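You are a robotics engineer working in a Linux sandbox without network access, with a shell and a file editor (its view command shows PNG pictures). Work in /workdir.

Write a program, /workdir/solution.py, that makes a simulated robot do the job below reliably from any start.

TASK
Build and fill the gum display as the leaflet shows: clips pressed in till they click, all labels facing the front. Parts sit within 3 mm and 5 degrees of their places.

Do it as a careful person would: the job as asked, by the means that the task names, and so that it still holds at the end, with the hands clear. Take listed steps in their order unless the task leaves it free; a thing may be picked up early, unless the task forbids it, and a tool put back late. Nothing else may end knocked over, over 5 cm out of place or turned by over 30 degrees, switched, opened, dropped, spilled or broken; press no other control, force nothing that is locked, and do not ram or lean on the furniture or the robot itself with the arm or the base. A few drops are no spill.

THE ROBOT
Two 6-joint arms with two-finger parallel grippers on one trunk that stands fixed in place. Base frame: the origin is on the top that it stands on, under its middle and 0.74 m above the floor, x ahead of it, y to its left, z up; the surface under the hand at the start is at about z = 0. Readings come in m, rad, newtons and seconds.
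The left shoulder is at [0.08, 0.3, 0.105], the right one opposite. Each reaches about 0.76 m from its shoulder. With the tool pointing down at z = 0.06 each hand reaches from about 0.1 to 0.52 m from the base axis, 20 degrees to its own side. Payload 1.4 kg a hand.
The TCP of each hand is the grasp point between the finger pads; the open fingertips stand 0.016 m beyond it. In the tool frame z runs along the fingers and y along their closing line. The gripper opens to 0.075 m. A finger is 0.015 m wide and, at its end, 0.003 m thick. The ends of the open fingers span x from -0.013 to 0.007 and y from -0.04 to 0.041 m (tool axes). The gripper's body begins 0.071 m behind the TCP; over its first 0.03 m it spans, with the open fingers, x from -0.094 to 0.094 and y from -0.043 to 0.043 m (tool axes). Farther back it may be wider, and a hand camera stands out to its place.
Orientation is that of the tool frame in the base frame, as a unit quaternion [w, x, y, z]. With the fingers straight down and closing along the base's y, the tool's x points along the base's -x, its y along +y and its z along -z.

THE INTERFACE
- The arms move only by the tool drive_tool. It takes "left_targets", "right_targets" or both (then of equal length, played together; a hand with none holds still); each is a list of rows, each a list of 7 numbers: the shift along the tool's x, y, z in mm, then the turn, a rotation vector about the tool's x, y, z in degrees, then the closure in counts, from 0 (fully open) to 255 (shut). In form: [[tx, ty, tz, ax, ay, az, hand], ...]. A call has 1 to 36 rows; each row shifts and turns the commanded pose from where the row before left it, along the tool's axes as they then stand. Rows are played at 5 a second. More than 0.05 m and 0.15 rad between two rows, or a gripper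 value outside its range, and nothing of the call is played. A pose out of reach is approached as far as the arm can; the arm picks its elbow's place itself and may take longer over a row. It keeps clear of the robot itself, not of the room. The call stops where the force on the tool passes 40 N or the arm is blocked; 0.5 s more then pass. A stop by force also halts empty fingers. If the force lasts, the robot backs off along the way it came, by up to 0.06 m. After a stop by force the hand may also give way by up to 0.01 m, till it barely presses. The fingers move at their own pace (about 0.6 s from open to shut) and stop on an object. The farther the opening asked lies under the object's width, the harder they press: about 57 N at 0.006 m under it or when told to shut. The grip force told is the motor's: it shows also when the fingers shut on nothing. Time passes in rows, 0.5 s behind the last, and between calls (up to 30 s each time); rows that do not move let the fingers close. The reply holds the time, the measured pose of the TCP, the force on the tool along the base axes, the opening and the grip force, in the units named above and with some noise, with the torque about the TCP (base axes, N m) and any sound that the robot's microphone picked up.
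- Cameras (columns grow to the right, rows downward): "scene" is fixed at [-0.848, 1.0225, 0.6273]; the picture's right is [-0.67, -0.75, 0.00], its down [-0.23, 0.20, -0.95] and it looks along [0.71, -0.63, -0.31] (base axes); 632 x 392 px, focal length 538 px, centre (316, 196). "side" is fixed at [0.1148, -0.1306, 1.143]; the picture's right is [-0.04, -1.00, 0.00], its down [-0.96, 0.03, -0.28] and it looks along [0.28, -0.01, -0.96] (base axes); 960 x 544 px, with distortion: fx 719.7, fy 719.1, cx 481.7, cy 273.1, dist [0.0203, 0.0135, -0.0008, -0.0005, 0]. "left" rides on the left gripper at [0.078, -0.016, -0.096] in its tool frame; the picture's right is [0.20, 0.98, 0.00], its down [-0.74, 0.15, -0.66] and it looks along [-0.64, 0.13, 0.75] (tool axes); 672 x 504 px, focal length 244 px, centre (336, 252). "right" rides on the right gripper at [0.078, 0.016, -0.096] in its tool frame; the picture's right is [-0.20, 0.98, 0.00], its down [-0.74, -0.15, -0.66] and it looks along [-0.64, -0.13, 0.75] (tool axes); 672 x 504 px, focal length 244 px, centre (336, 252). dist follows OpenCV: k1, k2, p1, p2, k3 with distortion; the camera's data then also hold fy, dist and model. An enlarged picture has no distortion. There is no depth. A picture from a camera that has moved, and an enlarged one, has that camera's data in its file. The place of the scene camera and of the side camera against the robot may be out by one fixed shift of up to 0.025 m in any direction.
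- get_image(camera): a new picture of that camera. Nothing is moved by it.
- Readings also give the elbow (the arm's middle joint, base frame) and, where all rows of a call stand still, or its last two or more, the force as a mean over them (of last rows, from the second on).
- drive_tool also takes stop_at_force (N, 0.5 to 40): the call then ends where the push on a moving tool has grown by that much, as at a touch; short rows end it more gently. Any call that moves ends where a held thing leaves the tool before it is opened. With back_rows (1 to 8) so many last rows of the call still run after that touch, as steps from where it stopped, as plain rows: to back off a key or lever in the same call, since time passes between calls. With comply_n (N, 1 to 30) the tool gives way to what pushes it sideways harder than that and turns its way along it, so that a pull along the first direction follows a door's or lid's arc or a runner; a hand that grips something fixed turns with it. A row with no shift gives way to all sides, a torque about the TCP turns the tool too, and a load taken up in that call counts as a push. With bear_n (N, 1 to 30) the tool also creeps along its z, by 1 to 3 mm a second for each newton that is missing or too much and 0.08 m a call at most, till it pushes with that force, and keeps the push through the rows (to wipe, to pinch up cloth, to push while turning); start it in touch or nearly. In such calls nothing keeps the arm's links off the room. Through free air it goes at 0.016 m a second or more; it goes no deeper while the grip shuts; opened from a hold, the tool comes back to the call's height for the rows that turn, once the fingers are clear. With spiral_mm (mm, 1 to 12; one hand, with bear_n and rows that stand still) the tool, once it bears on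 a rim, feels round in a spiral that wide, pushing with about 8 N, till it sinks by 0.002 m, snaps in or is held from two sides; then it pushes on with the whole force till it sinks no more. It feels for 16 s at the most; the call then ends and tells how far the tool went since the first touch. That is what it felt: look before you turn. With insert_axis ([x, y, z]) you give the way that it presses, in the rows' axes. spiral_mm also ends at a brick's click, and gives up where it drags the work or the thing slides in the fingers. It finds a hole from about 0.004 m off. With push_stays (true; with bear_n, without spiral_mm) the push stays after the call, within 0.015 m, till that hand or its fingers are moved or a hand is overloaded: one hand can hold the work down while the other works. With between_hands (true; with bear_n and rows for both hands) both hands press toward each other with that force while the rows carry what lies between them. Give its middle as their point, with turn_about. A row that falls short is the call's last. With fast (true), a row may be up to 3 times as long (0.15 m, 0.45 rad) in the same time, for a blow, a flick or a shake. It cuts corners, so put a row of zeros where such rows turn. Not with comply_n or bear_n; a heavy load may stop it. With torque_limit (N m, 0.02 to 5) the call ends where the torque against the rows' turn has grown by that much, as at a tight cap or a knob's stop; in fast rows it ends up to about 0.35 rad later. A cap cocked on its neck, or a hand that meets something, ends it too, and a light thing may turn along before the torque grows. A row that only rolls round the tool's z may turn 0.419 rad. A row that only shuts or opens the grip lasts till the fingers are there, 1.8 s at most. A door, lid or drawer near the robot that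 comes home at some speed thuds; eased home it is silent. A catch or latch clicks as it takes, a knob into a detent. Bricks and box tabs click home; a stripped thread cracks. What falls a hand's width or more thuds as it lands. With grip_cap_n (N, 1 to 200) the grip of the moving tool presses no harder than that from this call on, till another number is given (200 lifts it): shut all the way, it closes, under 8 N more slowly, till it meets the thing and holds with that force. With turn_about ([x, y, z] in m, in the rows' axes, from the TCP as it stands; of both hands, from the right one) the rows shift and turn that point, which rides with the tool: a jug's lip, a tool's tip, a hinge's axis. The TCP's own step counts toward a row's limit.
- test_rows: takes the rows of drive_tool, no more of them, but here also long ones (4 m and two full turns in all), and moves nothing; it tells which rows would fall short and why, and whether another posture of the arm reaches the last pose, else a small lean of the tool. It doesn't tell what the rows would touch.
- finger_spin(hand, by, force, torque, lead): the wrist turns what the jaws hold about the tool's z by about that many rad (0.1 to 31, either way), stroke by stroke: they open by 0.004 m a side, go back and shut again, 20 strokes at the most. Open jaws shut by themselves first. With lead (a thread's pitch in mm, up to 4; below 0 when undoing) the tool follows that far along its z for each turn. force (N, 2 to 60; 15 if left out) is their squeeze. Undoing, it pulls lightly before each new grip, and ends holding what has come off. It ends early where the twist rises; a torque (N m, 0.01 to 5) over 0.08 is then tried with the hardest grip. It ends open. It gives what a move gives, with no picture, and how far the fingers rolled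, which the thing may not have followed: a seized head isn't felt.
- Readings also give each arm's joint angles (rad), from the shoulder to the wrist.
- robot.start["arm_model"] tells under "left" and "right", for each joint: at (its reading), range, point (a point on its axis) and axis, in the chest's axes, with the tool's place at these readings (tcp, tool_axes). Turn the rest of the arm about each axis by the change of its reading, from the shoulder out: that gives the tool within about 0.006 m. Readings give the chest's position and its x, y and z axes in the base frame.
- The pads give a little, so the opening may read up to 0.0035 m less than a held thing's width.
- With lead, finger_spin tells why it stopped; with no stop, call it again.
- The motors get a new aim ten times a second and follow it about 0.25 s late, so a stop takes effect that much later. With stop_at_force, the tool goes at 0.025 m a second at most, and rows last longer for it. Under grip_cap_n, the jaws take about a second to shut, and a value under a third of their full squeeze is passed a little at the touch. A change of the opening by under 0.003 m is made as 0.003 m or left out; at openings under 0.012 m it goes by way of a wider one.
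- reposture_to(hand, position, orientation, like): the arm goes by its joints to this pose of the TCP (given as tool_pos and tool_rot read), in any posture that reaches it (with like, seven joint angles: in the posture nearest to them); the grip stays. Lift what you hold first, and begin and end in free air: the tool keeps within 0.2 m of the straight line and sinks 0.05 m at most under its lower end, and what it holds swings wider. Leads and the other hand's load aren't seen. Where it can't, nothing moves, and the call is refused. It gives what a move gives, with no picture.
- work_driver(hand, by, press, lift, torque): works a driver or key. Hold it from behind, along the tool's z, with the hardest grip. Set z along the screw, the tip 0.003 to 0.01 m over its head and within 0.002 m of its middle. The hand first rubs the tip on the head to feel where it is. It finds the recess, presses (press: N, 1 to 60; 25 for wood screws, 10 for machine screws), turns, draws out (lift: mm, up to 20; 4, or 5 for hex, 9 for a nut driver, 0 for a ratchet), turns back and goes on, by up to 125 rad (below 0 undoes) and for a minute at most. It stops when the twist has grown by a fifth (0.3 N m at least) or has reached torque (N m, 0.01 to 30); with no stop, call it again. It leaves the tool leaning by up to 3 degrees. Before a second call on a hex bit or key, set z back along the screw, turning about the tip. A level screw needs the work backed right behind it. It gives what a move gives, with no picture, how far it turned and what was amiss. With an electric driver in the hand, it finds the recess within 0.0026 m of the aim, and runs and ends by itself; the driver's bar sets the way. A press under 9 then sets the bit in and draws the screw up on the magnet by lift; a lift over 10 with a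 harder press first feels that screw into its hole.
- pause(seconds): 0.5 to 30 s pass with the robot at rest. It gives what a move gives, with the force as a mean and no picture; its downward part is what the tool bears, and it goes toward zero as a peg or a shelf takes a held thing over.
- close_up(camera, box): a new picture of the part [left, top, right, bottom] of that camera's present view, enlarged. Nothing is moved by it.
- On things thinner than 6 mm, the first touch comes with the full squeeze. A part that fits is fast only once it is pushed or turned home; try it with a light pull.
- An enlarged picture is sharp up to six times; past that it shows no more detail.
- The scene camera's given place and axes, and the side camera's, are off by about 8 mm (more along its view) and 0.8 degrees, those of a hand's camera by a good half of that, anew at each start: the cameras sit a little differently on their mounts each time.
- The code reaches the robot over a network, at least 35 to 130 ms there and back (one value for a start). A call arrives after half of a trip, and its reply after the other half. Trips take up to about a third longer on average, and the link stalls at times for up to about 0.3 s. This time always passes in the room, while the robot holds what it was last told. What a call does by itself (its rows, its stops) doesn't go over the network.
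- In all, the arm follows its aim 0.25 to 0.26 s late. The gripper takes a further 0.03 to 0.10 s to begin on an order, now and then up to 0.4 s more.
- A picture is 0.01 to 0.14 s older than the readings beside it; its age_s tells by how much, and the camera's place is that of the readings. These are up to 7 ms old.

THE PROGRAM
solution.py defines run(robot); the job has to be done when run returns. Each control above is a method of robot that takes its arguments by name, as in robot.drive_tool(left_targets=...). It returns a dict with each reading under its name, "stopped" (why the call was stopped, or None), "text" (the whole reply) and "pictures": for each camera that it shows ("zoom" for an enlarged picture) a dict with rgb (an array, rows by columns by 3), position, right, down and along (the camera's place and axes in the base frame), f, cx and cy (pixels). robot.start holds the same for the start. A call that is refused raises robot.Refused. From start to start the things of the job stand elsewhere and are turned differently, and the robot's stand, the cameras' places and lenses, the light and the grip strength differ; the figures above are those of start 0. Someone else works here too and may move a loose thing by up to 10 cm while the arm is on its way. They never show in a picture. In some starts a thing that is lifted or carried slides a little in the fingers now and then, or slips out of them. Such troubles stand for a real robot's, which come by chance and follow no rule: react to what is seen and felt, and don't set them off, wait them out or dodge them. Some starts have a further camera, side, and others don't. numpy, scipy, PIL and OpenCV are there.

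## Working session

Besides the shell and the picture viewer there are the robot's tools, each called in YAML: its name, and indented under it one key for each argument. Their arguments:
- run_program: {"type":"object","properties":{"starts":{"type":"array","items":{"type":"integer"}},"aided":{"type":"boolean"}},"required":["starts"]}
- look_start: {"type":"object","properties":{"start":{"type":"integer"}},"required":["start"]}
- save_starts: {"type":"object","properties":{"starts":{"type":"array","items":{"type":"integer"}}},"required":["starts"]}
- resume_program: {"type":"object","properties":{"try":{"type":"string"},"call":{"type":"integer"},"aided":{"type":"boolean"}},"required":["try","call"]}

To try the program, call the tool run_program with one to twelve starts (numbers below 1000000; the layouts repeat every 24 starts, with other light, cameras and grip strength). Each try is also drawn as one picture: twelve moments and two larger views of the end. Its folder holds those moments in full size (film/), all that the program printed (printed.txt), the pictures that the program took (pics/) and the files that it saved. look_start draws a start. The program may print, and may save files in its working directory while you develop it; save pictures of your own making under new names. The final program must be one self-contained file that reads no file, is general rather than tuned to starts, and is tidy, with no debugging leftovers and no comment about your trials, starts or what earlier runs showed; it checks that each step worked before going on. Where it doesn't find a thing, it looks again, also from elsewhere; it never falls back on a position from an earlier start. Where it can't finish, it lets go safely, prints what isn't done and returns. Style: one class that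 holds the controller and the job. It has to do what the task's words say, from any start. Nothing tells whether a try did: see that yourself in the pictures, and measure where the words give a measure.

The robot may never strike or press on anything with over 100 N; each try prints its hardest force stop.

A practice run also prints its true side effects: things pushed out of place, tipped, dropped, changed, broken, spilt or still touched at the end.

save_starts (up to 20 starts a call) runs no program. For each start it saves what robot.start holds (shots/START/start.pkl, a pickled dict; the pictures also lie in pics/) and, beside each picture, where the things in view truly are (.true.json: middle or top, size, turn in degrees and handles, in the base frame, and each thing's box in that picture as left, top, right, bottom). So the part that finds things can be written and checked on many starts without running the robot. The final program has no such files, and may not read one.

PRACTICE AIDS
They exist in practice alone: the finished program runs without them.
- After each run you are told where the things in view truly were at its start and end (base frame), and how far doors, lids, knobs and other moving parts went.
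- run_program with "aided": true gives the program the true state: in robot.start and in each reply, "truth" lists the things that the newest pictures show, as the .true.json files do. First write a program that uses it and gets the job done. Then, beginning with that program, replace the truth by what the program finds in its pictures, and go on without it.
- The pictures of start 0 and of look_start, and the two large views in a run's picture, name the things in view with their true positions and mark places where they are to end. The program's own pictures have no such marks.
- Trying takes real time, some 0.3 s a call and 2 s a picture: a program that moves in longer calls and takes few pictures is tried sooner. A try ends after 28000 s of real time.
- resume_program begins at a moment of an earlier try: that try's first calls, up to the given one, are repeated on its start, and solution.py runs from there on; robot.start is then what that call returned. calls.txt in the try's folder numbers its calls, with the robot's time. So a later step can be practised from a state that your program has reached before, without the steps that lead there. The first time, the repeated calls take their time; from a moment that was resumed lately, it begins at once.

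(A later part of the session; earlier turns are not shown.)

run_program:
  starts: [72,73,74,75,76,77,78,79,80,81,82,83]

```text
start 72: the program ran to its end; ended at 1487 s after 1206 calls; force stops 0; side effects: none; picture: runs/033_start72/film.png
truly, at the start (base frame, m): display base middle [0.434, -0.169, 0.019], turned -76.0 degrees; mint gum pot middle [0.428, -0.362, 0.038], turned -100.0 degrees; mint gum pot middle [0.33, -0.359, 0.038], turned 28.0 degrees; strawberry gum pot middle [0.18, -0.268, 0.038], turned -176.0 degrees; strawberry gum pot middle [0.64, -0.39, 0.038], turned 76.0 degrees; lemon gum pot middle [0.516, -0.637, 0.038], turned -28.0 degrees; lemon gum pot middle [0.493, -0.428, 0.038], turned -91.0 degrees; header sign middle [0.428, -0.541, 0.089], turned -173.0 degrees; lane divider middle [0.381, -0.003, 0.02], turned -83.0 degrees; lane divider middle [0.293, 0.087, 0.02], turned -83.0 degrees; lane divider middle [0.254, 0.359, 0.005], turned 113.0 degrees; lane divider middle [0.471, 0.106, 0.005], turned -139.0 degrees; front rail middle [0.409, 0.254, 0.013], turned 18.0 degrees; pusher middle [0.153, -0.065, 0.012], turned -103.0 degrees; mint price ticket middle [0.419, -0.467, 0.004], turned -167.0 degrees; pusher middle [0.232, 0.023, 0.012], turned 86.0 degrees
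truly, at the end (base frame, m): display base middle [0.434, -0.169, 0.019], turned -76.0 degrees; mint gum pot middle [0.388, -0.112, 0.052], turned -76.0 degrees; mint gum pot middle [0.437, -0.099, 0.052], turned 104.0 degrees; strawberry gum pot middle [0.404, -0.176, 0.052], turned 105.0 degrees; strawberry gum pot middle [0.454, -0.163, 0.052], turned 104.0 degrees; lemon gum pot middle [0.422, -0.24, 0.052], turned -76.0 degrees; lemon gum pot middle [0.47, -0.228, 0.052], turned -76.0 degrees; header sign middle [0.523, -0.146, 0.101], turned -75.0 degrees; lane divider middle [0.419, -0.07, 0.029], turned -76.0 degrees; lane divider middle [0.435, -0.134, 0.029], turned -76.0 degrees; lane divider middle [0.468, -0.262, 0.029], turned 104.0 degrees; lane divider middle [0.452, -0.198, 0.029], turned -76.0 degrees; front rail middle [0.374, -0.184, 0.022], turned 104.0 degrees; pusher middle [0.491, -0.154, 0.038], turned -76.0 degrees; mint price ticket middle [0.33, -0.127, 0.025], turned -76.0 degrees; pusher middle [0.508, -0.218, 0.038], turned -75.0 degrees
The display is built and filled.

start 73: the program ran to its end; ended at 1437 s after 1048 calls; force stops 0; side effects: none; picture: runs/033_start73/film.png
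truly, at the start (base frame, m): display base middle [0.353, -0.088, 0.019], turned -73.0 degrees; mint gum pot middle [0.478, -0.622, 0.038], turned 120.0 degrees; mint gum pot middle [0.188, -0.253, 0.038], turned -163.0 degrees; strawberry gum pot middle [0.129, -0.398, 0.038], turned -147.0 degrees; strawberry gum pot middle [0.415, -0.316, 0.038], turned 36.0 degrees; lemon gum pot middle [0.331, -0.331, 0.038], turned 177.0 degrees; lemon gum pot middle [0.301, -0.582, 0.038], turned -146.0 degrees; header sign middle [0.443, -0.518, 0.089], turned -166.0 degrees; lane divider middle [0.156, -0.172, 0.005], turned 122.0 degrees; lane divider middle [0.253, 0.096, 0.005], turned 105.0 degrees; lane divider middle [0.119, -0.016, 0.005], turned -151.0 degrees; lane divider middle [0.342, 0.382, 0.005], turned 164.0 degrees; front rail middle [0.232, 0.214, 0.005], turned -143.0 degrees; pusher middle [0.448, 0.286, 0.012], turned 95.0 degrees; mint price ticket middle [0.208, -0.347, 0.004], turned -116.0 degrees; pusher middle [0.446, 0.113, 0.012], turned -162.0 degrees
truly, at the end (base frame, m): display base middle [0.353, -0.088, 0.019], turned -73.0 degrees; mint gum pot middle [0.304, -0.033, 0.052], turned 107.0 degrees; mint gum pot middle [0.353, -0.019, 0.052], turned -73.0 degrees; strawberry gum pot middle [0.324, -0.096, 0.052], turned 107.0 degrees; strawberry gum pot middle [0.37, -0.082, 0.052], turned 107.0 degrees; lemon gum pot middle [0.39, -0.145, 0.052], turned 107.0 degrees; lemon gum pot middle [0.342, -0.16, 0.052], turned -74.0 degrees; header sign middle [0.44, -0.061, 0.101], turned -73.0 degrees; lane divider middle [0.353, -0.053, 0.029], turned 107.0 degrees; lane divider middle [0.372, -0.116, 0.029], turned 107.0 degrees;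 lane divider middle [0.333, 0.01, 0.029], turned 107.0 degrees; lane divider middle [0.391, -0.179, 0.029], turned 107.0 degrees; front rail middle [0.293, -0.105, 0.022], turned 107.0 degrees; pusher middle [0.428, -0.134, 0.038], turned -73.0 degrees; mint price ticket middle [0.247, -0.05, 0.025], turned -73.0 degrees; pusher middle [0.39, -0.007, 0.038], turned -74.0 degrees
The display is built and filled.

start 74: the program ran to its end; ended at 1540 s after 1145 calls; force stops 0; side effects: none; picture: runs/033_start74/film.png
truly, at the start (base frame, m): display base middle [0.415, 0.197, 0.019], turned 2.0 degrees; mint gum pot middle [0.401, -0.014, 0.038], turned -54.0 degrees; mint gum pot middle [0.163, 0.283, 0.038], turned 153.0 degrees; strawberry gum pot middle [0.207, 0.062, 0.038], turned 5.0 degrees; strawberry gum pot middle [0.277, -0.027, 0.038], turned -127.0 degrees; lemon gum pot middle [0.484, -0.019, 0.038], turned -96.0 degrees; lemon gum pot middle [0.269, -0.278, 0.038], turned -33.0 degrees; header sign middle [0.296, -0.181, 0.089], turned 165.0 degrees; lane divider middle [0.465, 0.397, 0.005], turned -133.0 degrees; lane divider middle [0.33, 0.464, 0.005], turned 55.0 degrees; lane divider middle [0.694, 0.428, 0.005], turned -25.0 degrees; lane divider middle [0.314, 0.582, 0.005], turned -109.0 degrees; front rail middle [0.455, 0.702, 0.005], turned -82.0 degrees; pusher middle [0.638, 0.62, 0.012], turned -26.0 degrees; mint price ticket middle [0.136, 0.003, 0.004], turned -80.0 degrees; pusher middle [0.455, 0.557, 0.012], turned 80.0 degrees
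truly, at the end (base frame, m): display base middle [0.415, 0.197, 0.019], turned 2.0 degrees; mint gum pot middle [0.348, 0.214, 0.052], turned 3.0 degrees; mint gum pot middle [0.351, 0.164, 0.052], turned 3.0 degrees; strawberry gum pot middle [0.414, 0.217, 0.052], turned 2.0 degrees; strawberry gum pot middle [0.416, 0.167, 0.052], turned -178.0 degrees; lemon gum pot middle [0.48, 0.219, 0.052], turned 3.0 degrees; lemon gum pot middle [0.483, 0.17, 0.052], turned 2.0 degrees; header sign middle [0.412, 0.289, 0.101], turned 2.0 degrees; lane divider middle [0.448, 0.209, 0.029], turned -177.0 degrees; lane divider middle [0.382, 0.206, 0.029], turned -178.0 degrees; lane divider middle [0.514, 0.211, 0.029], turned -178.0 degrees; lane divider middle [0.316, 0.203, 0.029], turned -177.0 degrees; front rail middle [0.418, 0.135, 0.022], turned -177.0 degrees; pusher middle [0.479, 0.259, 0.038], turned 2.0 degrees; mint price ticket middle [0.353, 0.105, 0.025], turned 3.0 degrees; pusher middle [0.347, 0.253, 0.038], turned 2.0 degrees
The display is built and filled.

start 75: the program ran to its end; ended at 1894 s after 1518 calls; force stops 1, the hardest at 40 N; side effects: none; picture: runs/033_start75/film.png
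truly, at the start (base frame, m): display base middle [0.41, -0.138, 0.019], turned -100.0 degrees; mint gum pot middle [0.404, -0.408, 0.038], turned 83.0 degrees; mint gum pot middle [0.312, -0.443, 0.038], turned -135.0 degrees; strawberry gum pot middle [0.14, -0.416, 0.038], turned -144.0 degrees; strawberry gum pot middle [0.495, -0.454, 0.038], turned 49.0 degrees; lemon gum pot middle [0.154, -0.6, 0.038], turned -68.0 degrees; lemon gum pot middle [0.037, -0.487, 0.038], turned 0.0 degrees; header sign middle [0.285, -0.539, 0.089], turned 172.0 degrees; lane divider middle [0.163, -0.074, 0.005], turned 108.0 degrees; lane divider middle [0.36, 0.38, 0.005], turned -79.0 degrees; lane divider middle [0.288, 0.305, 0.005], turned -97.0 degrees; lane divider middle [0.275, 0.195, 0.005], turned -176.0 degrees; front rail middle [0.44, 0.2, 0.005], turned 83.0 degrees; pusher middle [0.431, 0.039, 0.012], turned 123.0 degrees; mint price ticket middle [0.392, -0.629, 0.004], turned 36.0 degrees; pusher middle [0.25, 0.046, 0.012], turned -39.0 degrees
truly, at the end (base frame, m): display base middle [0.41, -0.138, 0.019], turned -100.0 degrees; mint gum pot middle [0.441, -0.076, 0.052], turned 80.0 degrees; mint gum pot middle [0.393, -0.068, 0.052], turned -101.0 degrees; strawberry gum pot middle [0.38, -0.132, 0.052], turned 79.0 degrees; strawberry gum pot middle [0.429, -0.141, 0.052], turned 80.0 degrees; lemon gum pot middle [0.419, -0.206, 0.052], turned -100.0 degrees; lemon gum pot middle [0.369, -0.197, 0.052], turned 80.0 degrees; header sign middle [0.501, -0.153, 0.101], turned -100.0 degrees; lane divider middle [0.426, -0.107, 0.029], turned 80.0 degrees; lane divider middle [0.403, -0.237, 0.029], turned 80.0 degrees; lane divider middle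 [0.415, -0.172, 0.029], turned 80.0 degrees; lane divider middle [0.437, -0.042, 0.029], turned 80.0 degrees; front rail middle [0.349, -0.127, 0.022], turned 80.0 degrees; pusher middle [0.457, -0.213, 0.038], turned -100.0 degrees; mint price ticket middle [0.333, -0.057, 0.025], turned -101.0 degrees; pusher middle [0.48, -0.083, 0.038], turned -100.0 degrees
The mint ticket needs another go: the right arm was stopped: stopped in row 1 (right hand): the force on the tool passed its limit at 40 N (the readings are from after the stop); the commanded pose is now the measured one.
The lemon pot needs another go: the right arm was stopped: row 6 (row 6: the arm would meet the robot's body; short by 0.001 m and 0.122 rad).
The display is built and filled.

start 76: the program ran to its end; ended at 1392 s after 1075 calls; force stops 0; side effects: none; picture: runs/033_start76/film.png
truly, at the start (base frame, m): display base middle [0.303, 0.258, 0.019], turned -6.0 degrees; mint gum pot middle [0.299, 0.07, 0.038], turned -122.0 degrees; mint gum pot middle [0.286, -0.28, 0.038], turned -122.0 degrees; strawberry gum pot middle [0.388, 0.022, 0.038], turned -12.0 degrees; strawberry gum pot middle [0.5, 0.123, 0.038], turned -86.0 degrees; lemon gum pot middle [0.447, -0.057, 0.038], turned 155.0 degrees; lemon gum pot middle [0.529, -0.122, 0.038], turned 52.0 degrees; header sign middle [0.328, -0.2, 0.089], turned 173.0 degrees; lane divider middle [0.516, 0.304, 0.005], turned -153.0 degrees; lane divider middle [0.356, 0.456, 0.005], turned -36.0 degrees; lane divider middle [0.221, 0.464, 0.005], turned 143.0 degrees; lane divider middle [0.342, 0.565, 0.005], turned -89.0 degrees; front rail middle [0.502, 0.696, 0.005], turned -2.0 degrees; pusher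 middle [0.615, 0.423, 0.012], turned 102.0 degrees; mint price ticket middle [0.132, -0.16, 0.004], turned -94.0 degrees; pusher middle [0.477, 0.522, 0.012], turned 124.0 degrees
truly, at the end (base frame, m): display base middle [0.303, 0.258, 0.019], turned -6.0 degrees; mint gum pot middle [0.24, 0.285, 0.052], turned 173.0 degrees; mint gum pot middle [0.234, 0.235, 0.052], turned -7.0 degrees; strawberry gum pot middle [0.305, 0.278, 0.052], turned -7.0 degrees; strawberry gum pot middle [0.3, 0.227, 0.052], turned 173.0 degrees; lemon gum pot middle [0.371, 0.271, 0.052], turned 174.0 degrees; lemon gum pot middle [0.365, 0.219, 0.052], turned -6.0 degrees; header sign middle [0.313, 0.349, 0.101], turned -7.0 degrees; lane divider middle [0.337, 0.264, 0.029], turned -6.0 degrees; lane divider middle [0.271, 0.271, 0.029], turned 173.0 degrees; lane divider middle [0.402, 0.257, 0.029], turned -6.0 degrees; lane divider middle [0.205, 0.279, 0.029], turned 174.0 degrees; front rail middle [0.296, 0.196, 0.022], turned 174.0 degrees; pusher middle [0.375, 0.309, 0.038], turned -6.0 degrees; mint price ticket middle [0.227, 0.176, 0.025], turned -6.0 degrees; pusher middle [0.309, 0.316, 0.038], turned -7.0 degrees
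The display is built and filled.

start 77: the program ran to its end; ended at 1466 s after 1150 calls; force stops 0; side effects: none; picture: runs/033_start77/film.png
truly, at the start (base frame, m): display base middle [0.364, -0.213, 0.019], turned 2.0 degrees; mint gum pot middle [0.325, -0.485, 0.038], turned 125.0 degrees; mint gum pot middle [0.198, -0.288, 0.038], turned 167.0 degrees; strawberry gum pot middle [0.278, -0.398, 0.038], turned -164.0 degrees; strawberry gum pot middle [0.206, -0.678, 0.038], turned -51.0 degrees; lemon gum pot middle [0.169, -0.49, 0.038], turned -167.0 degrees; lemon gum pot middle [0.48, -0.376, 0.038], turned -90.0 degrees; header sign middle [0.357, -0.633, 0.089], turned -179.0 degrees; lane divider middle [0.449, 0.303, 0.005], turned -90.0 degrees; lane divider middle [0.159, -0.193, 0.005], turned -50.0 degrees; lane divider middle [0.486, 0.13, 0.005], turned 3.0 degrees; lane divider middle [0.232, -0.016, 0.005], turned -6.0 degrees; front rail middle [0.273, 0.188, 0.013], turned -1.0 degrees; pusher middle [0.135, -0.092, 0.012], turned -13.0 degrees; mint price ticket middle [0.201, -0.417, 0.004], turned -78.0 degrees; pusher middle [0.414, -0.029, 0.012], turned -98.0 degrees
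truly, at the end (base frame, m): display base middle [0.364, -0.212, 0.019], turned 2.0 degrees; mint gum pot middle [0.297, -0.196, 0.052], turned -177.0 degrees; mint gum pot middle [0.298, -0.245, 0.052], turned -179.0 degrees; strawberry gum pot middle [0.363, -0.192, 0.052], turned 2.0 degrees; strawberry gum pot middle [0.366, -0.243, 0.052], turned 1.0 degrees; lemon gum pot middle [0.429, -0.19, 0.052], turned 2.0 degrees; lemon gum pot middle [0.431, -0.241, 0.052], turned -178.0 degrees; header sign middle [0.361, -0.121, 0.101], turned 2.0 degrees; lane divider middle [0.265, -0.206, 0.029], turned -178.0 degrees; lane divider middle [0.463, -0.199, 0.029], turned -178.0 degrees; lane divider middle [0.397, -0.201, 0.029], turned -178.0 degrees; lane divider middle [0.331, -0.204, 0.029], turned -178.0 degrees; front rail middle [0.366, -0.274, 0.022], turned -178.0 degrees; pusher middle [0.296, -0.156, 0.038], turned 2.0 degrees; mint price ticket middle [0.301, -0.305, 0.025], turned 2.0 degrees; pusher middle [0.428, -0.151, 0.038], turned 2.0 degrees
The display is built and filled.

start 78: the program ran to its end; ended at 226 s after 134 calls; force stops 0; side effects: none; picture: runs/033_start78/film.png
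truly, at the start (base frame, m): display base middle [0.408, -0.232, 0.019], turned -87.0 degrees; mint gum pot middle [0.293, -0.602, 0.038], turned 76.0 degrees; mint gum pot middle [0.324, -0.45, 0.038], turned 35.0 degrees; strawberry gum pot middle [0.324, -0.744, 0.038], turned 4.0 degrees; strawberry gum pot middle [0.196, -0.547, 0.038], turned 128.0 degrees; lemon gum pot middle [0.442, -0.451, 0.038], turned -89.0 degrees; lemon gum pot middle [0.537, -0.714, 0.038], turned 90.0 degrees; header sign middle [0.39, -0.667, 0.089], turned -174.0 degrees; lane divider middle [0.222, -0.327, 0.005], turned 128.0 degrees; lane divider middle [0.382, 0.203, 0.005], turned 96.0 degrees; lane divider middle [0.221, -0.195, 0.005], turned -155.0 degrees; lane divider middle [0.366, 0.019, 0.005], turned -84.0 degrees; front rail middle [0.11, 0.029, 0.005], turned -66.0 degrees; pusher middle [0.502, 0.063, 0.012], turned 173.0 degrees; mint price ticket middle [0.233, -0.434, 0.004], turned 101.0 degrees; pusher middle [0.379, -0.037, 0.012], turned 108.0 degrees
truly, at the end (base frame, m): display base middle [0.408, -0.232, 0.019], turned -87.0 degrees; mint gum pot middle [0.293, -0.602, 0.038], turned 76.0 degrees; mint gum pot middle [0.324, -0.45, 0.038], turned 35.0 degrees; strawberry gum pot middle [0.324, -0.744, 0.038], turned 4.0 degrees; strawberry gum pot middle [0.196, -0.547, 0.038], turned 128.0 degrees; lemon gum pot middle [0.442, -0.451, 0.038], turned -89.0 degrees; lemon gum pot middle [0.537, -0.714, 0.038], turned 90.0 degrees; header sign middle [0.39, -0.667, 0.089], turned -174.0 degrees; lane divider middle [0.222, -0.327, 0.005], turned 128.0 degrees; lane divider middle [0.382, 0.203, 0.005], turned 96.0 degrees; lane divider middle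 [0.221, -0.195, 0.005], turned -155.0 degrees; lane divider middle [0.366, 0.019, 0.005], turned -84.0 degrees; front rail middle [0.11, 0.029, 0.005], turned -66.0 degrees; pusher middle [0.502, 0.063, 0.012], turned 173.0 degrees; mint price ticket middle [0.233, -0.434, 0.004], turned 101.0 degrees; pusher middle [0.379, -0.037, 0.012], turned 108.0 degrees
  r = _umath_linalg.det(a, signature=signature)
Not done: divider, divider, divider, divider, pusher, pusher, pusher, rail, mint ticket, strawberry ticket, lemon ticket, mint pot, strawberry pot, lemon pot, mint pot, strawberry pot, lemon pot, sign (the base is not in sight).

start 79: the program ran to its end; ended at 1589 s after 1205 calls; force stops 0; side effects: none; picture: runs/033_start79/film.png
truly, at the start (base frame, m): display base middle [0.402, -0.284, 0.019], turned -88.0 degrees; mint gum pot middle [0.27, -0.609, 0.038], turned -130.0 degrees; mint gum pot middle [0.302, -0.48, 0.038], turned 106.0 degrees; strawberry gum pot middle [0.463, -0.741, 0.038], turned 4.0 degrees; strawberry gum pot middle [0.438, -0.509, 0.038], turned -173.0 degrees; lemon gum pot middle [0.239, -0.407, 0.038], turned 114.0 degrees; lemon gum pot middle [0.098, -0.551, 0.038], turned -97.0 degrees; header sign middle [0.394, -0.657, 0.089], turned -177.0 degrees; lane divider middle [0.326, -0.046, 0.005], turned -18.0 degrees; lane divider middle [0.117, -0.029, 0.005], turned -147.0 degrees; lane divider middle [0.147, -0.258, 0.005], turned -169.0 degrees; lane divider middle [0.384, 0.071, 0.005], turned -92.0 degrees; front rail middle [0.422, 0.171, 0.005], turned -4.0 degrees; pusher middle [0.481, -0.04, 0.012], turned -71.0 degrees; mint price ticket middle [0.369, -0.556, 0.004], turned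 -106.0 degrees; pusher middle [0.127, 0.079, 0.012], turned 73.0 degrees
truly, at the end (base frame, m): display base middle [0.402, -0.284, 0.019], turned -88.0 degrees; mint gum pot middle [0.37, -0.218, 0.052], turned -87.0 degrees; mint gum pot middle [0.419, -0.217, 0.052], turned 93.0 degrees; strawberry gum pot middle [0.372, -0.285, 0.052], turned 91.0 degrees; strawberry gum pot middle [0.423, -0.283, 0.052], turned -88.0 degrees; lemon gum pot middle [0.374, -0.35, 0.052], turned 92.0 degrees; lemon gum pot middle [0.424, -0.349, 0.052], turned -88.0 degrees; header sign middle [0.494, -0.28, 0.101], turned -88.0 degrees; lane divider middle [0.413, -0.316, 0.029], turned 92.0 degrees; lane divider middle [0.411, -0.25, 0.029], turned 92.0 degrees; lane divider middle [0.415, -0.382, 0.029], turned -88.0 degrees; lane divider middle [0.409, -0.184, 0.029], turned 92.0 degrees; front rail middle [0.34, -0.285, 0.022], turned 92.0 degrees; pusher middle [0.463, -0.348, 0.038], turned -88.0 degrees; mint price ticket middle [0.31, -0.22, 0.025], turned -88.0 degrees; pusher middle [0.461, -0.282, 0.038], turned -88.0 degrees
The pusher needs another go: the pusher is not where it should be.
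The display is built and filled.

start 80: the program ran to its end; ended at 1690 s after 1304 calls; force stops 0; side effects: none; picture: runs/033_start80/film.png
truly, at the start (base frame, m): display base middle [0.439, -0.235, 0.019], turned -76.0 degrees; mint gum pot middle [0.597, -0.404, 0.038], turned 146.0 degrees; mint gum pot middle [0.18, -0.329, 0.038], turned 44.0 degrees; strawberry gum pot middle [0.275, -0.306, 0.038], turned 125.0 degrees; strawberry gum pot middle [0.382, -0.426, 0.038], turned 114.0 degrees; lemon gum pot middle [0.478, -0.517, 0.038], turned 157.0 degrees; lemon gum pot middle [0.401, -0.532, 0.038], turned -49.0 degrees; header sign middle [0.48, -0.609, 0.089], turned -167.0 degrees; lane divider middle [0.321, 0.303, 0.005], turned 34.0 degrees; lane divider middle [0.164, -0.085, 0.005], turned -154.0 degrees; lane divider middle [0.355, 0.061, 0.005], turned 148.0 degrees; lane divider middle [0.154, -0.221, 0.005], turned 35.0 degrees; front rail middle [0.316, 0.165, 0.005], turned 11.0 degrees; pusher middle [0.414, -0.066, 0.012], turned -9.0 degrees; mint price ticket middle [0.404, -0.732, 0.004], turned 78.0 degrees; pusher middle [0.249, 0.034, 0.012], turned 137.0 degrees
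truly, at the end (base frame, m): display base middle [0.439, -0.235, 0.019], turned -76.0 degrees; mint gum pot middle [0.442, -0.166, 0.052], turned 105.0 degrees; mint gum pot middle [0.393, -0.178, 0.052], turned 105.0 degrees; strawberry gum pot middle [0.457, -0.229, 0.052], turned 105.0 degrees; strawberry gum pot middle [0.409, -0.243, 0.052], turned 104.0 degrees; lemon gum pot middle [0.476, -0.293, 0.052], turned -76.0 degrees; lemon gum pot middle [0.426, -0.306, 0.052], turned 104.0 degrees; header sign middle [0.528, -0.211, 0.101], turned -76.0 degrees; lane divider middle [0.457, -0.264, 0.029], turned 104.0 degrees; lane divider middle [0.424, -0.136, 0.029], turned 104.0 degrees; lane divider middle [0.441, -0.2, 0.029], turned 104.0 degrees; lane divider middle [0.474, -0.328, 0.029], turned 104.0 degrees; front rail middle [0.379, -0.25, 0.022], turned -76.0 degrees; pusher middle [0.513, -0.284, 0.038], turned -76.0 degrees; mint price ticket middle [0.336, -0.193, 0.025], turned -76.0 degrees; pusher middle [0.48, -0.156, 0.038], turned -76.0 degrees
The divider needs another go: the left arm was stopped: stopped in row 1 (left hand): the held thing left the tool; the commanded pose is now the measured one.
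The mint pot needs another go: the right arm was stopped: stopped in row 3 (right hand): the held thing left the tool; the commanded pose is now the measured one.
The display is built and filled.

start 81: the program ran to its end; ended at 1565 s after 1234 calls; force stops 0; side effects: none; picture: runs/033_start81/film.png
truly, at the start (base frame, m): display base middle [0.271, -0.227, 0.019], turned -9.0 degrees; mint gum pot middle [0.217, -0.714, 0.038], turned -25.0 degrees; mint gum pot middle [0.134, -0.404, 0.038], turned -118.0 degrees; strawberry gum pot middle [0.26, -0.417, 0.038], turned -2.0 degrees; strawberry gum pot middle [0.362, -0.448, 0.038], turned 99.0 degrees; lemon gum pot middle [0.321, -0.725, 0.038], turned 163.0 degrees; lemon gum pot middle [0.04, -0.511, 0.038], turned 63.0 degrees; header sign middle [0.293, -0.627, 0.089], turned 178.0 degrees; lane divider middle [0.449, -0.209, 0.005], turned 176.0 degrees; lane divider middle [0.384, -0.001, 0.005], turned -113.0 degrees; lane divider middle [0.185, 0.04, 0.005], turned 65.0 degrees; lane divider middle [0.39, 0.301, 0.005], turned 119.0 degrees; front rail middle [0.275, 0.153, 0.005], turned 171.0 degrees; pusher middle [0.076, -0.137, 0.012], turned 20.0 degrees; mint price ticket middle [0.443, -0.363, 0.004], turned 54.0 degrees; pusher middle [0.454, -0.084, 0.012], turned -69.0 degrees
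truly, at the end (base frame, m): display base middle [0.271, -0.227, 0.019], turned -9.0 degrees; mint gum pot middle [0.201, -0.245, 0.052], turned -11.0 degrees; mint gum pot middle [0.209, -0.197, 0.052], turned -10.0 degrees; strawberry gum pot middle [0.275, -0.207, 0.052], turned -10.0 degrees; strawberry gum pot middle [0.265, -0.257, 0.052], turned -10.0 degrees; lemon gum pot middle [0.331, -0.267, 0.052], turned -10.0 degrees; lemon gum pot middle [0.339, -0.219, 0.052], turned 171.0 degrees; header sign middle [0.286, -0.136, 0.101], turned -10.0 degrees; lane divider middle [0.37, -0.234, 0.029], turned 171.0 degrees; lane divider middle [0.305, -0.223, 0.029], turned 171.0 degrees; lane divider middle [0.175, -0.201, 0.029], turned 170.0 degrees; lane divider middle [0.24, -0.212, 0.029], turned 171.0 degrees; front rail middle [0.261, -0.288, 0.022], turned -9.0 degrees; pusher middle [0.216, -0.158, 0.038], turned -10.0 degrees; mint price ticket middle [0.191, -0.305, 0.025], turned -9.0 degrees; pusher middle [0.281, -0.169, 0.038], turned -10.0 degrees
The lemon pot needs another go: the right arm was stopped: stopped in row 3 (right hand): the held thing left the tool; the commanded pose is now the measured one.
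The display is built and filled.

start 82: the program ran to its end; ended at 1827 s after 1435 calls; force stops 0; side effects: none; picture: runs/033_start82/film.png
truly, at the start (base frame, m): display base middle [0.328, -0.134, 0.019], turned 5.0 degrees; mint gum pot middle [0.442, -0.316, 0.038], turned 3.0 degrees; mint gum pot middle [0.354, -0.3, 0.038], turned -27.0 degrees; strawberry gum pot middle [0.156, -0.296, 0.038], turned 162.0 degrees; strawberry gum pot middle [0.52, -0.341, 0.038], turned -57.0 degrees; lemon gum pot middle [0.257, -0.488, 0.038], turned -58.0 degrees; lemon gum pot middle [0.565, -0.556, 0.038], turned 79.0 degrees; header sign middle [0.408, -0.55, 0.089], turned -175.0 degrees; lane divider middle [0.318, 0.046, 0.005], turned 50.0 degrees; lane divider middle [0.508, 0.222, 0.005], turned 73.0 degrees; lane divider middle [0.284, 0.171, 0.02], turned -82.0 degrees; lane divider middle [0.192, 0.065, 0.005], turned 157.0 degrees; front rail middle [0.269, 0.322, 0.005], turned 25.0 degrees; pusher middle [0.487, 0.112, 0.012], turned -152.0 degrees; mint price ticket middle [0.507, -0.42, 0.004], turned -57.0 degrees; pusher middle [0.494, -0.136, 0.012], turned -101.0 degrees
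truly, at the end (base frame, m): display base middle [0.328, -0.134, 0.019], turned 5.0 degrees; mint gum pot middle [0.266, -0.169, 0.052], turned 5.0 degrees; mint gum pot middle [0.261, -0.119, 0.052], turned 5.0 degrees; strawberry gum pot middle [0.332, -0.164, 0.052], turned -175.0 degrees; strawberry gum pot middle [0.327, -0.114, 0.052], turned 4.0 degrees; lemon gum pot middle [0.393, -0.108, 0.052], turned 5.0 degrees; lemon gum pot middle [0.396, -0.158, 0.052], turned -176.0 degrees; header sign middle [0.321, -0.042, 0.101], turned 5.0 degrees; lane divider middle [0.361, -0.121, 0.029], turned -175.0 degrees; lane divider middle [0.426, -0.116, 0.029], turned -176.0 degrees; lane divider middle [0.229, -0.132, 0.029], turned 5.0 degrees; lane divider middle [0.295, -0.126, 0.029], turned -175.0 degrees; front rail middle [0.333, -0.195, 0.022], turned 5.0 degrees; pusher middle [0.324, -0.075, 0.038], turned 5.0 degrees; mint price ticket middle [0.27, -0.229, 0.025], turned 4.0 degrees; pusher middle [0.389, -0.069, 0.038], turned 4.0 degrees
The pusher needs another go: the pusher has slipped.
The lemon pot needs another go: the right arm was stopped: stopped in row 1 (right hand): the held thing left the tool; the commanded pose is now the measured one.
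The mint pot needs another go: the right arm was stopped: stopped in row 4 (right hand): the held thing left the tool; the commanded pose is now the measured one.
The display is built and filled.

start 83: the program ran to its end; ended at 1601 s after 1193 calls; force stops 0; side effects: none; picture: runs/033_start83/film.png
truly, at the start (base frame, m): display base middle [0.38, -0.093, 0.019], turned -76.0 degrees; mint gum pot middle [0.535, -0.576, 0.038], turned -39.0 degrees; mint gum pot middle [0.42, -0.288, 0.038], turned -134.0 degrees; strawberry gum pot middle [0.31, -0.423, 0.038], turned -81.0 degrees; strawberry gum pot middle [0.123, -0.206, 0.038], turned 19.0 degrees; lemon gum pot middle [0.391, -0.43, 0.038], turned -73.0 degrees; lemon gum pot middle [0.3, -0.337, 0.038], turned -44.0 degrees; header sign middle [0.451, -0.508, 0.089], turned -166.0 degrees; lane divider middle [0.12, 0.171, 0.005], turned 135.0 degrees; lane divider middle [0.421, 0.096, 0.005], turned -88.0 degrees; lane divider middle [0.185, -0.043, 0.005], turned -179.0 degrees; lane divider middle [0.332, 0.267, 0.005], turned -82.0 degrees; front rail middle [0.235, 0.365, 0.005], turned -131.0 degrees; pusher middle [0.501, 0.232, 0.012], turned 2.0 degrees; mint price ticket middle [0.53, -0.317, 0.004], turned 18.0 degrees; pusher middle [0.105, 0.053, 0.012], turned 171.0 degrees
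truly, at the end (base frame, m): display base middle [0.38, -0.093, 0.019], turned -76.0 degrees; mint gum pot middle [0.335, -0.036, 0.052], turned -76.0 degrees; mint gum pot middle [0.383, -0.024, 0.052], turned -76.0 degrees; strawberry gum pot middle [0.398, -0.089, 0.052], turned -76.0 degrees; strawberry gum pot middle [0.35, -0.1, 0.052], turned -75.0 degrees; lemon gum pot middle [0.367, -0.165, 0.052], turned -76.0 degrees; lemon gum pot middle [0.415, -0.152, 0.052], turned -75.0 degrees; header sign middle [0.469, -0.071, 0.101], turned -76.0 degrees; lane divider middle [0.397, -0.123, 0.029], turned 104.0 degrees; lane divider middle [0.414, -0.187, 0.029], turned 104.0 degrees; lane divider middle [0.365, 0.005, 0.029], turned -76.0 degrees; lane divider middle [0.381, -0.059, 0.029], turned 104.0 degrees; front rail middle [0.32, -0.108, 0.022], turned 104.0 degrees; pusher middle [0.453, -0.143, 0.038], turned -76.0 degrees; mint price ticket middle [0.276, -0.051, 0.025], turned -76.0 degrees; pusher middle [0.437, -0.079, 0.038], turned -76.0 degrees
The pusher needs another go: the pusher is not where it should be.
The pusher needs another go: the pusher is not where it should be.
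The pusher needs another go: the pusher is not where it should be.
The display is built and filled.
```

```bash
cd /workdir; ls runs/033_start78 runs/033_start78/pics | head -150; cat runs/033_start78/calls.txt | awk '{print $4}' | uniq -c | head -100 | tr '\n' ' '; cat rp.py; cat mont.py
```

```text
runs/033_start78:
calls.txt
film
film.png
pics
printed.txt
solution.py

runs/033_start78/pics:
000_left.json
000_left.png
000_right.json
000_right.png
000_scene.json
000_scene.png
000_side.json
000_side.png
010_left.json
010_left.png
012_left.json
012_left.png
014_left.json
014_left.png
017_left.json
017_left.png
019_left.json
019_left.png
022_left.json
022_left.png
024_left.json
024_left.png
026_left.json
026_left.png
032_right.json
032_right.png
034_right.json
034_right.png
036_right.json
036_right.png
039_right.json
039_right.png
041_right.json
041_right.png
044_right.json
044_right.png
046_right.json
046_right.png
048_right.json
048_right.png
053_zoom.json
053_zoom.png
056_zoom.json
056_zoom.png
058_zoom.json
058_zoom.png
061_zoom.json
061_zoom.png
063_zoom.json
063_zoom.png
074_left.json
074_left.png
076_left.json
076_left.png
078_left.json
078_left.png
081_left.json
081_left.png
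083_left.json
083_left.png
086_left.json
086_left.png
088_left.json
088_left.png
090_left.json
090_left.png
095_right.json
095_right.png
098_right.json
098_right.png
100_right.json
100_right.png
102_right.json
102_right.png
104_right.json
104_right.png
107_right.json
107_right.png
109_right.json
109_right.png
111_right.json
111_right.png
121_left.json
121_left.png
123_left.json
123_left.png
125_left.json
125_left.png
127_left.json
127_left.png
129_left.json
129_left.png
132_left.json
132_left.png
134_left.json
134_left.png
136_left.json
136_left.png
141_right.json
141_right.png
143_right.json
143_right.png
145_right.json
145_right.png
147_right.json
147_right.png
149_right.json
149_right.png
152_right.json
152_right.png
154_right.json
154_right.png
156_right.json
156_right.png
      3 drive_tool       1 reposture_to       1 drive_tool       1 reposture_to       1 drive_tool       1 get_image       1 drive_tool       1 get_image       1 drive_tool       1 get_image       1 drive_tool       1 get_image       1 drive_tool       1 get_image       1 drive_tool       1 get_image       1 drive_tool       1 get_image       1 drive_tool       1 get_image       1 drive_tool       1 reposture_to       1 drive_tool       1 get_image       1 drive_tool       1 get_image       1 drive_tool       1 get_image       1 drive_tool       1 get_image       1 drive_tool       1 get_image       1 drive_tool       1 get_image       1 drive_tool       1 get_image       1 drive_tool       1 get_image       1 drive_tool       1 reposture_to       1 drive_tool       1 close_up       1 drive_tool       1 close_up       1 drive_tool       1 close_up       1 drive_tool       1 close_up       1 drive_tool       1 close_up       3 drive_tool       1 reposture_to       1 drive_tool       1 reposture_to       1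 drive_tool       1 get_image       1 drive_tool       1 get_image       1 drive_tool       1 get_image       1 drive_tool       1 get_image       1 drive_tool       1 get_image       1 drive_tool       1 get_image       1 drive_tool       1 get_image       1 drive_tool       1 get_image       1 drive_tool       1 reposture_to       1 drive_tool       1 get_image       1 drive_tool       1 get_image       1 drive_tool       1 get_image       1 drive_tool       1 get_image       1 drive_tool       1 get_image       1 drive_tool       1 get_image       1 drive_tool       1 get_image       1 drive_tool       1 get_image       3 drive_tool       1 reposture_to       1 drive_tool       1 reposture_to       1 drive_tool       1 get_image       1 drive_tool       1 get_image       1 drive_tool       1 get_image       1 drive_tool       1 get_image # offline replay helpers
import os;os.environ["OMP_NUM_THREADS"]=os.environ["OPENBLAS_NUM_THREADS"]="1"
import os,sys,glob,json,pickle,time
os.system('cd /workdir && OUT=/tmp/dev_%d.py sh mk.sh src/z_dev.py'%os.getpid())
exec(compile(open('/tmp/dev_%d.py'%os.getpid()).read(),'/tmp/dev_%d.py'%os.getpid(),'exec'))
from mont import mont
from tr import truth
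def pic(f):
    p=json.load(open(f[:-4]+'.json'));p['rgb']=cv2.imread(f)[...,::-1].copy();return p
def tape(d):
    f=open(d+'/tape.pkl','rb');T=[]
    while True:
        try: T.append(pickle.load(f))
        except EOFError: return T
class Mock:
    """perfect kinematics, pictures in the order of a run"""
    offline=True
    class Refused(Exception): pass
    def __init__(s,d,start):
        s.files=[f for f in sorted(glob.glob(d+'/pics/*.png'),key=lambda f:int(os.path.basename(f).split('_')[0])) if '/000_' not in f] if d else []
        s.start=pickle.load(open(f'/workdir/shots/{start}/start.pkl','rb'));s.r={k:v for k,v in s.start.items() if k!='pictures'};s.r['text']='';s.r['stopped']=None
        s.T={h:pose(Rotation.from_quat(np.roll(s.r[h+'_tool_rot'],-1)).as_matrix(),s.r[h+'_tool_pos']) for h in SIDE}
    def put(s,h):
        q=inverse(arm_root(h),s.T[h]);s.r[h+'_tool_pos']=s.T[h][:3,3].copy()
        s.r[h+'_joint angles']=np.insert(q*np.where([1,0,0,0,1,1],-SIDE[h],1)+[0,0,0,0,np.pi/2,0],2,0).tolist();return dict(s.r)
    def drive_tool(s,**k):
        for h in SIDE:
            for r in k.get(h+'_targets',[]):
                assert norm(np.array(r[:3]))<=50 and norm(np.array(r[3:6]))*DEG<=.15,r
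                s.T[h]=s.T[h]@pose(rot(np.array(r[3:6])*DEG),np.array(r[:3])*MM);s.r[h+'_opening']=(1-r[6]/255)*.075;s.r['time_s']+=.2
            s.put(h)
        s.r['time_s']+=.6
        return dict(s.r)
    def reposture_to(s,hand,position,orientation,like): s.T[hand]=pose(Rotation.from_quat(np.roll(orientation,-1)).as_matrix(),position);return s.put(hand)
    def test_rows(s,**k): return {'text':''}
    def pause(s,**k): return dict(s.r)
    def get_image(s,camera): return {'pictures':{camera:pic(s.files.pop(0))}}
    def close_up(s,camera,box): return {'pictures':{'zoom':pic(s.files.pop(0))}}
def scratch():
    os.makedirs('/tmp/scr%d'%os.getpid(),exist_ok=True);os.chdir('/tmp/scr%d'%os.getpid())
def _hook(t,e,tb): print('EXC',t.__name__,e,*['\n  %s:%d %s'%(f.name,f.lineno,f.line) for f in traceback.extract_tb(tb)[-4:]])
sys.excepthook=_hook
def surveyed(s,d):
    """Dev with calibrated arms, things and the survey's views"""
    w='/workdir/worlds/%d'%s if not os.path.exists(d+'/tape.pkl') or '018_' in d else d
    scratch();D=Dev(Mock(d,s%24));arms,G,B=pickle.load(open(w+'/sight.pkl','rb'))
    for h,a in arms.items(): vars(D.arms[h]).update(vars(a),lens=Record(focal=244,centre=np.array([336,252])))
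    for a in D.arms.values(): D.park(a)
    V=D.survey() if d else None
    D.things=[Record(kind=D.kinds[n],pose=T) for n,T in pickle.load(open(w+'/stock0.pkl','rb'))];D.base=D.things[0]
    return D,V
def crop(v,p,r=50,size=260,cov=True,items=()):
    u=project(v,apply(inv(v.pose),np.array(p)));im=v.rgb[...,::-1].copy();k=size/2/r
    if cov: im[cv2.Canny(v.covered*255,50,50)>0]=(255,0,0)
    im=cv2.warpAffine(im,np.c_[np.eye(2)*k,-(u-r)*k],(size,size),flags=cv2.INTER_CUBIC)
    for t in items:
        for w in outline(t.kind.shape,t.pose,v,[]).pixels: cv2.circle(im,tuple(((w-u+r)*k*8).round().astype(int)),6,(0,0,255),-1,cv2.LINE_AA,3)
    return im
def sees(v,p): c=apply(inv(v.pose),np.array(p));return c[2]>0 and in_picture(v,project(v,c))
def run_view(d,n,D=None):
    """the view taken at call n of a run"""
    T=tape(d) if not hasattr(run_view,'c') or run_view.c[0]!=d else run_view.c[1];run_view.c=d,T
    files=[f for f in sorted(glob.glob(d+'/pics/*.png'),key=lambda f:int(os.path.basename(f).split('_')[0])) if '/000_' not in f]
    calls=[i for i,t in enumerate(T) if t[0] in('get_image','close_up')];r=[t[2] for t in T[:n] if 'left_opening' in t[2]][-1]
    D.read(r);D.robot.robot.files=[files[calls.index(n)]];arm=D.arms[T[n][1]['camera']];return D.look(arm)
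def run_dev(d):
    scratch();D=Dev(Mock(None,0));arms,G,B=pickle.load(open(d+'/sight.pkl','rb'))
    for h,a in arms.items(): vars(D.arms[h]).update(vars(a),lens=Record(focal=244,centre=np.array([336,252])))
    D.things=[Record(kind=D.kinds[n],pose=T) for n,T in pickle.load(open(d+'/stock0.pkl','rb'))];D.base=D.things[0];return D
def fits_of(d):
    f=open(d+'/fits.pkl','rb');T=[]
    while True:
        try: T.append(pickle.load(f))
        except EOFError: return T
def replay_fit(d,D,rec):
    """view and thing (at the pose expected) of a recorded fit"""
    n,name,guess,found,q,others=rec
    D.things=[Record(kind=D.kinds[m],pose=T) for m,T in others];t=Record(kind=D.kinds[name],pose=guess);D.things.append(t)
    D.base=[x for x in D.things if x.kind.name=='base'][0]
    return run_view(d,n,D),t
import cv2,sys,numpy as np
def mont(files,out,cols=2,scale=1.0,labels=None):
    ims=[cv2.imread(f) if isinstance(f,str) else f for f in files]
    ims=[cv2.resize(i,None,fx=scale,fy=scale,interpolation=cv2.INTER_AREA if scale<1 else cv2.INTER_CUBIC) for i in ims]
    h=max(i.shape[0] for i in ims);w=max(i.shape[1] for i in ims)
    rows=(len(ims)+cols-1)//cols
    M=np.zeros((rows*h,cols*w,3),np.uint8)
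    for k,i in enumerate(ims):
        r,c=divmod(k,cols);M[r*h:r*h+i.shape[0],c*w:c*w+i.shape[1]]=i
        if labels: cv2.putText(M,str(labels[k]),(c*w+5,r*h+18),0,0.6,(0,255,255),2)
    cv2.imwrite(out,M)
if __name__=='__main__':
    import os
    mont(sys.argv[4:],sys.argv[1],int(sys.argv[2]),float(sys.argv[3]),[os.path.basename(f)[:-4] for f in sys.argv[4:]])
```

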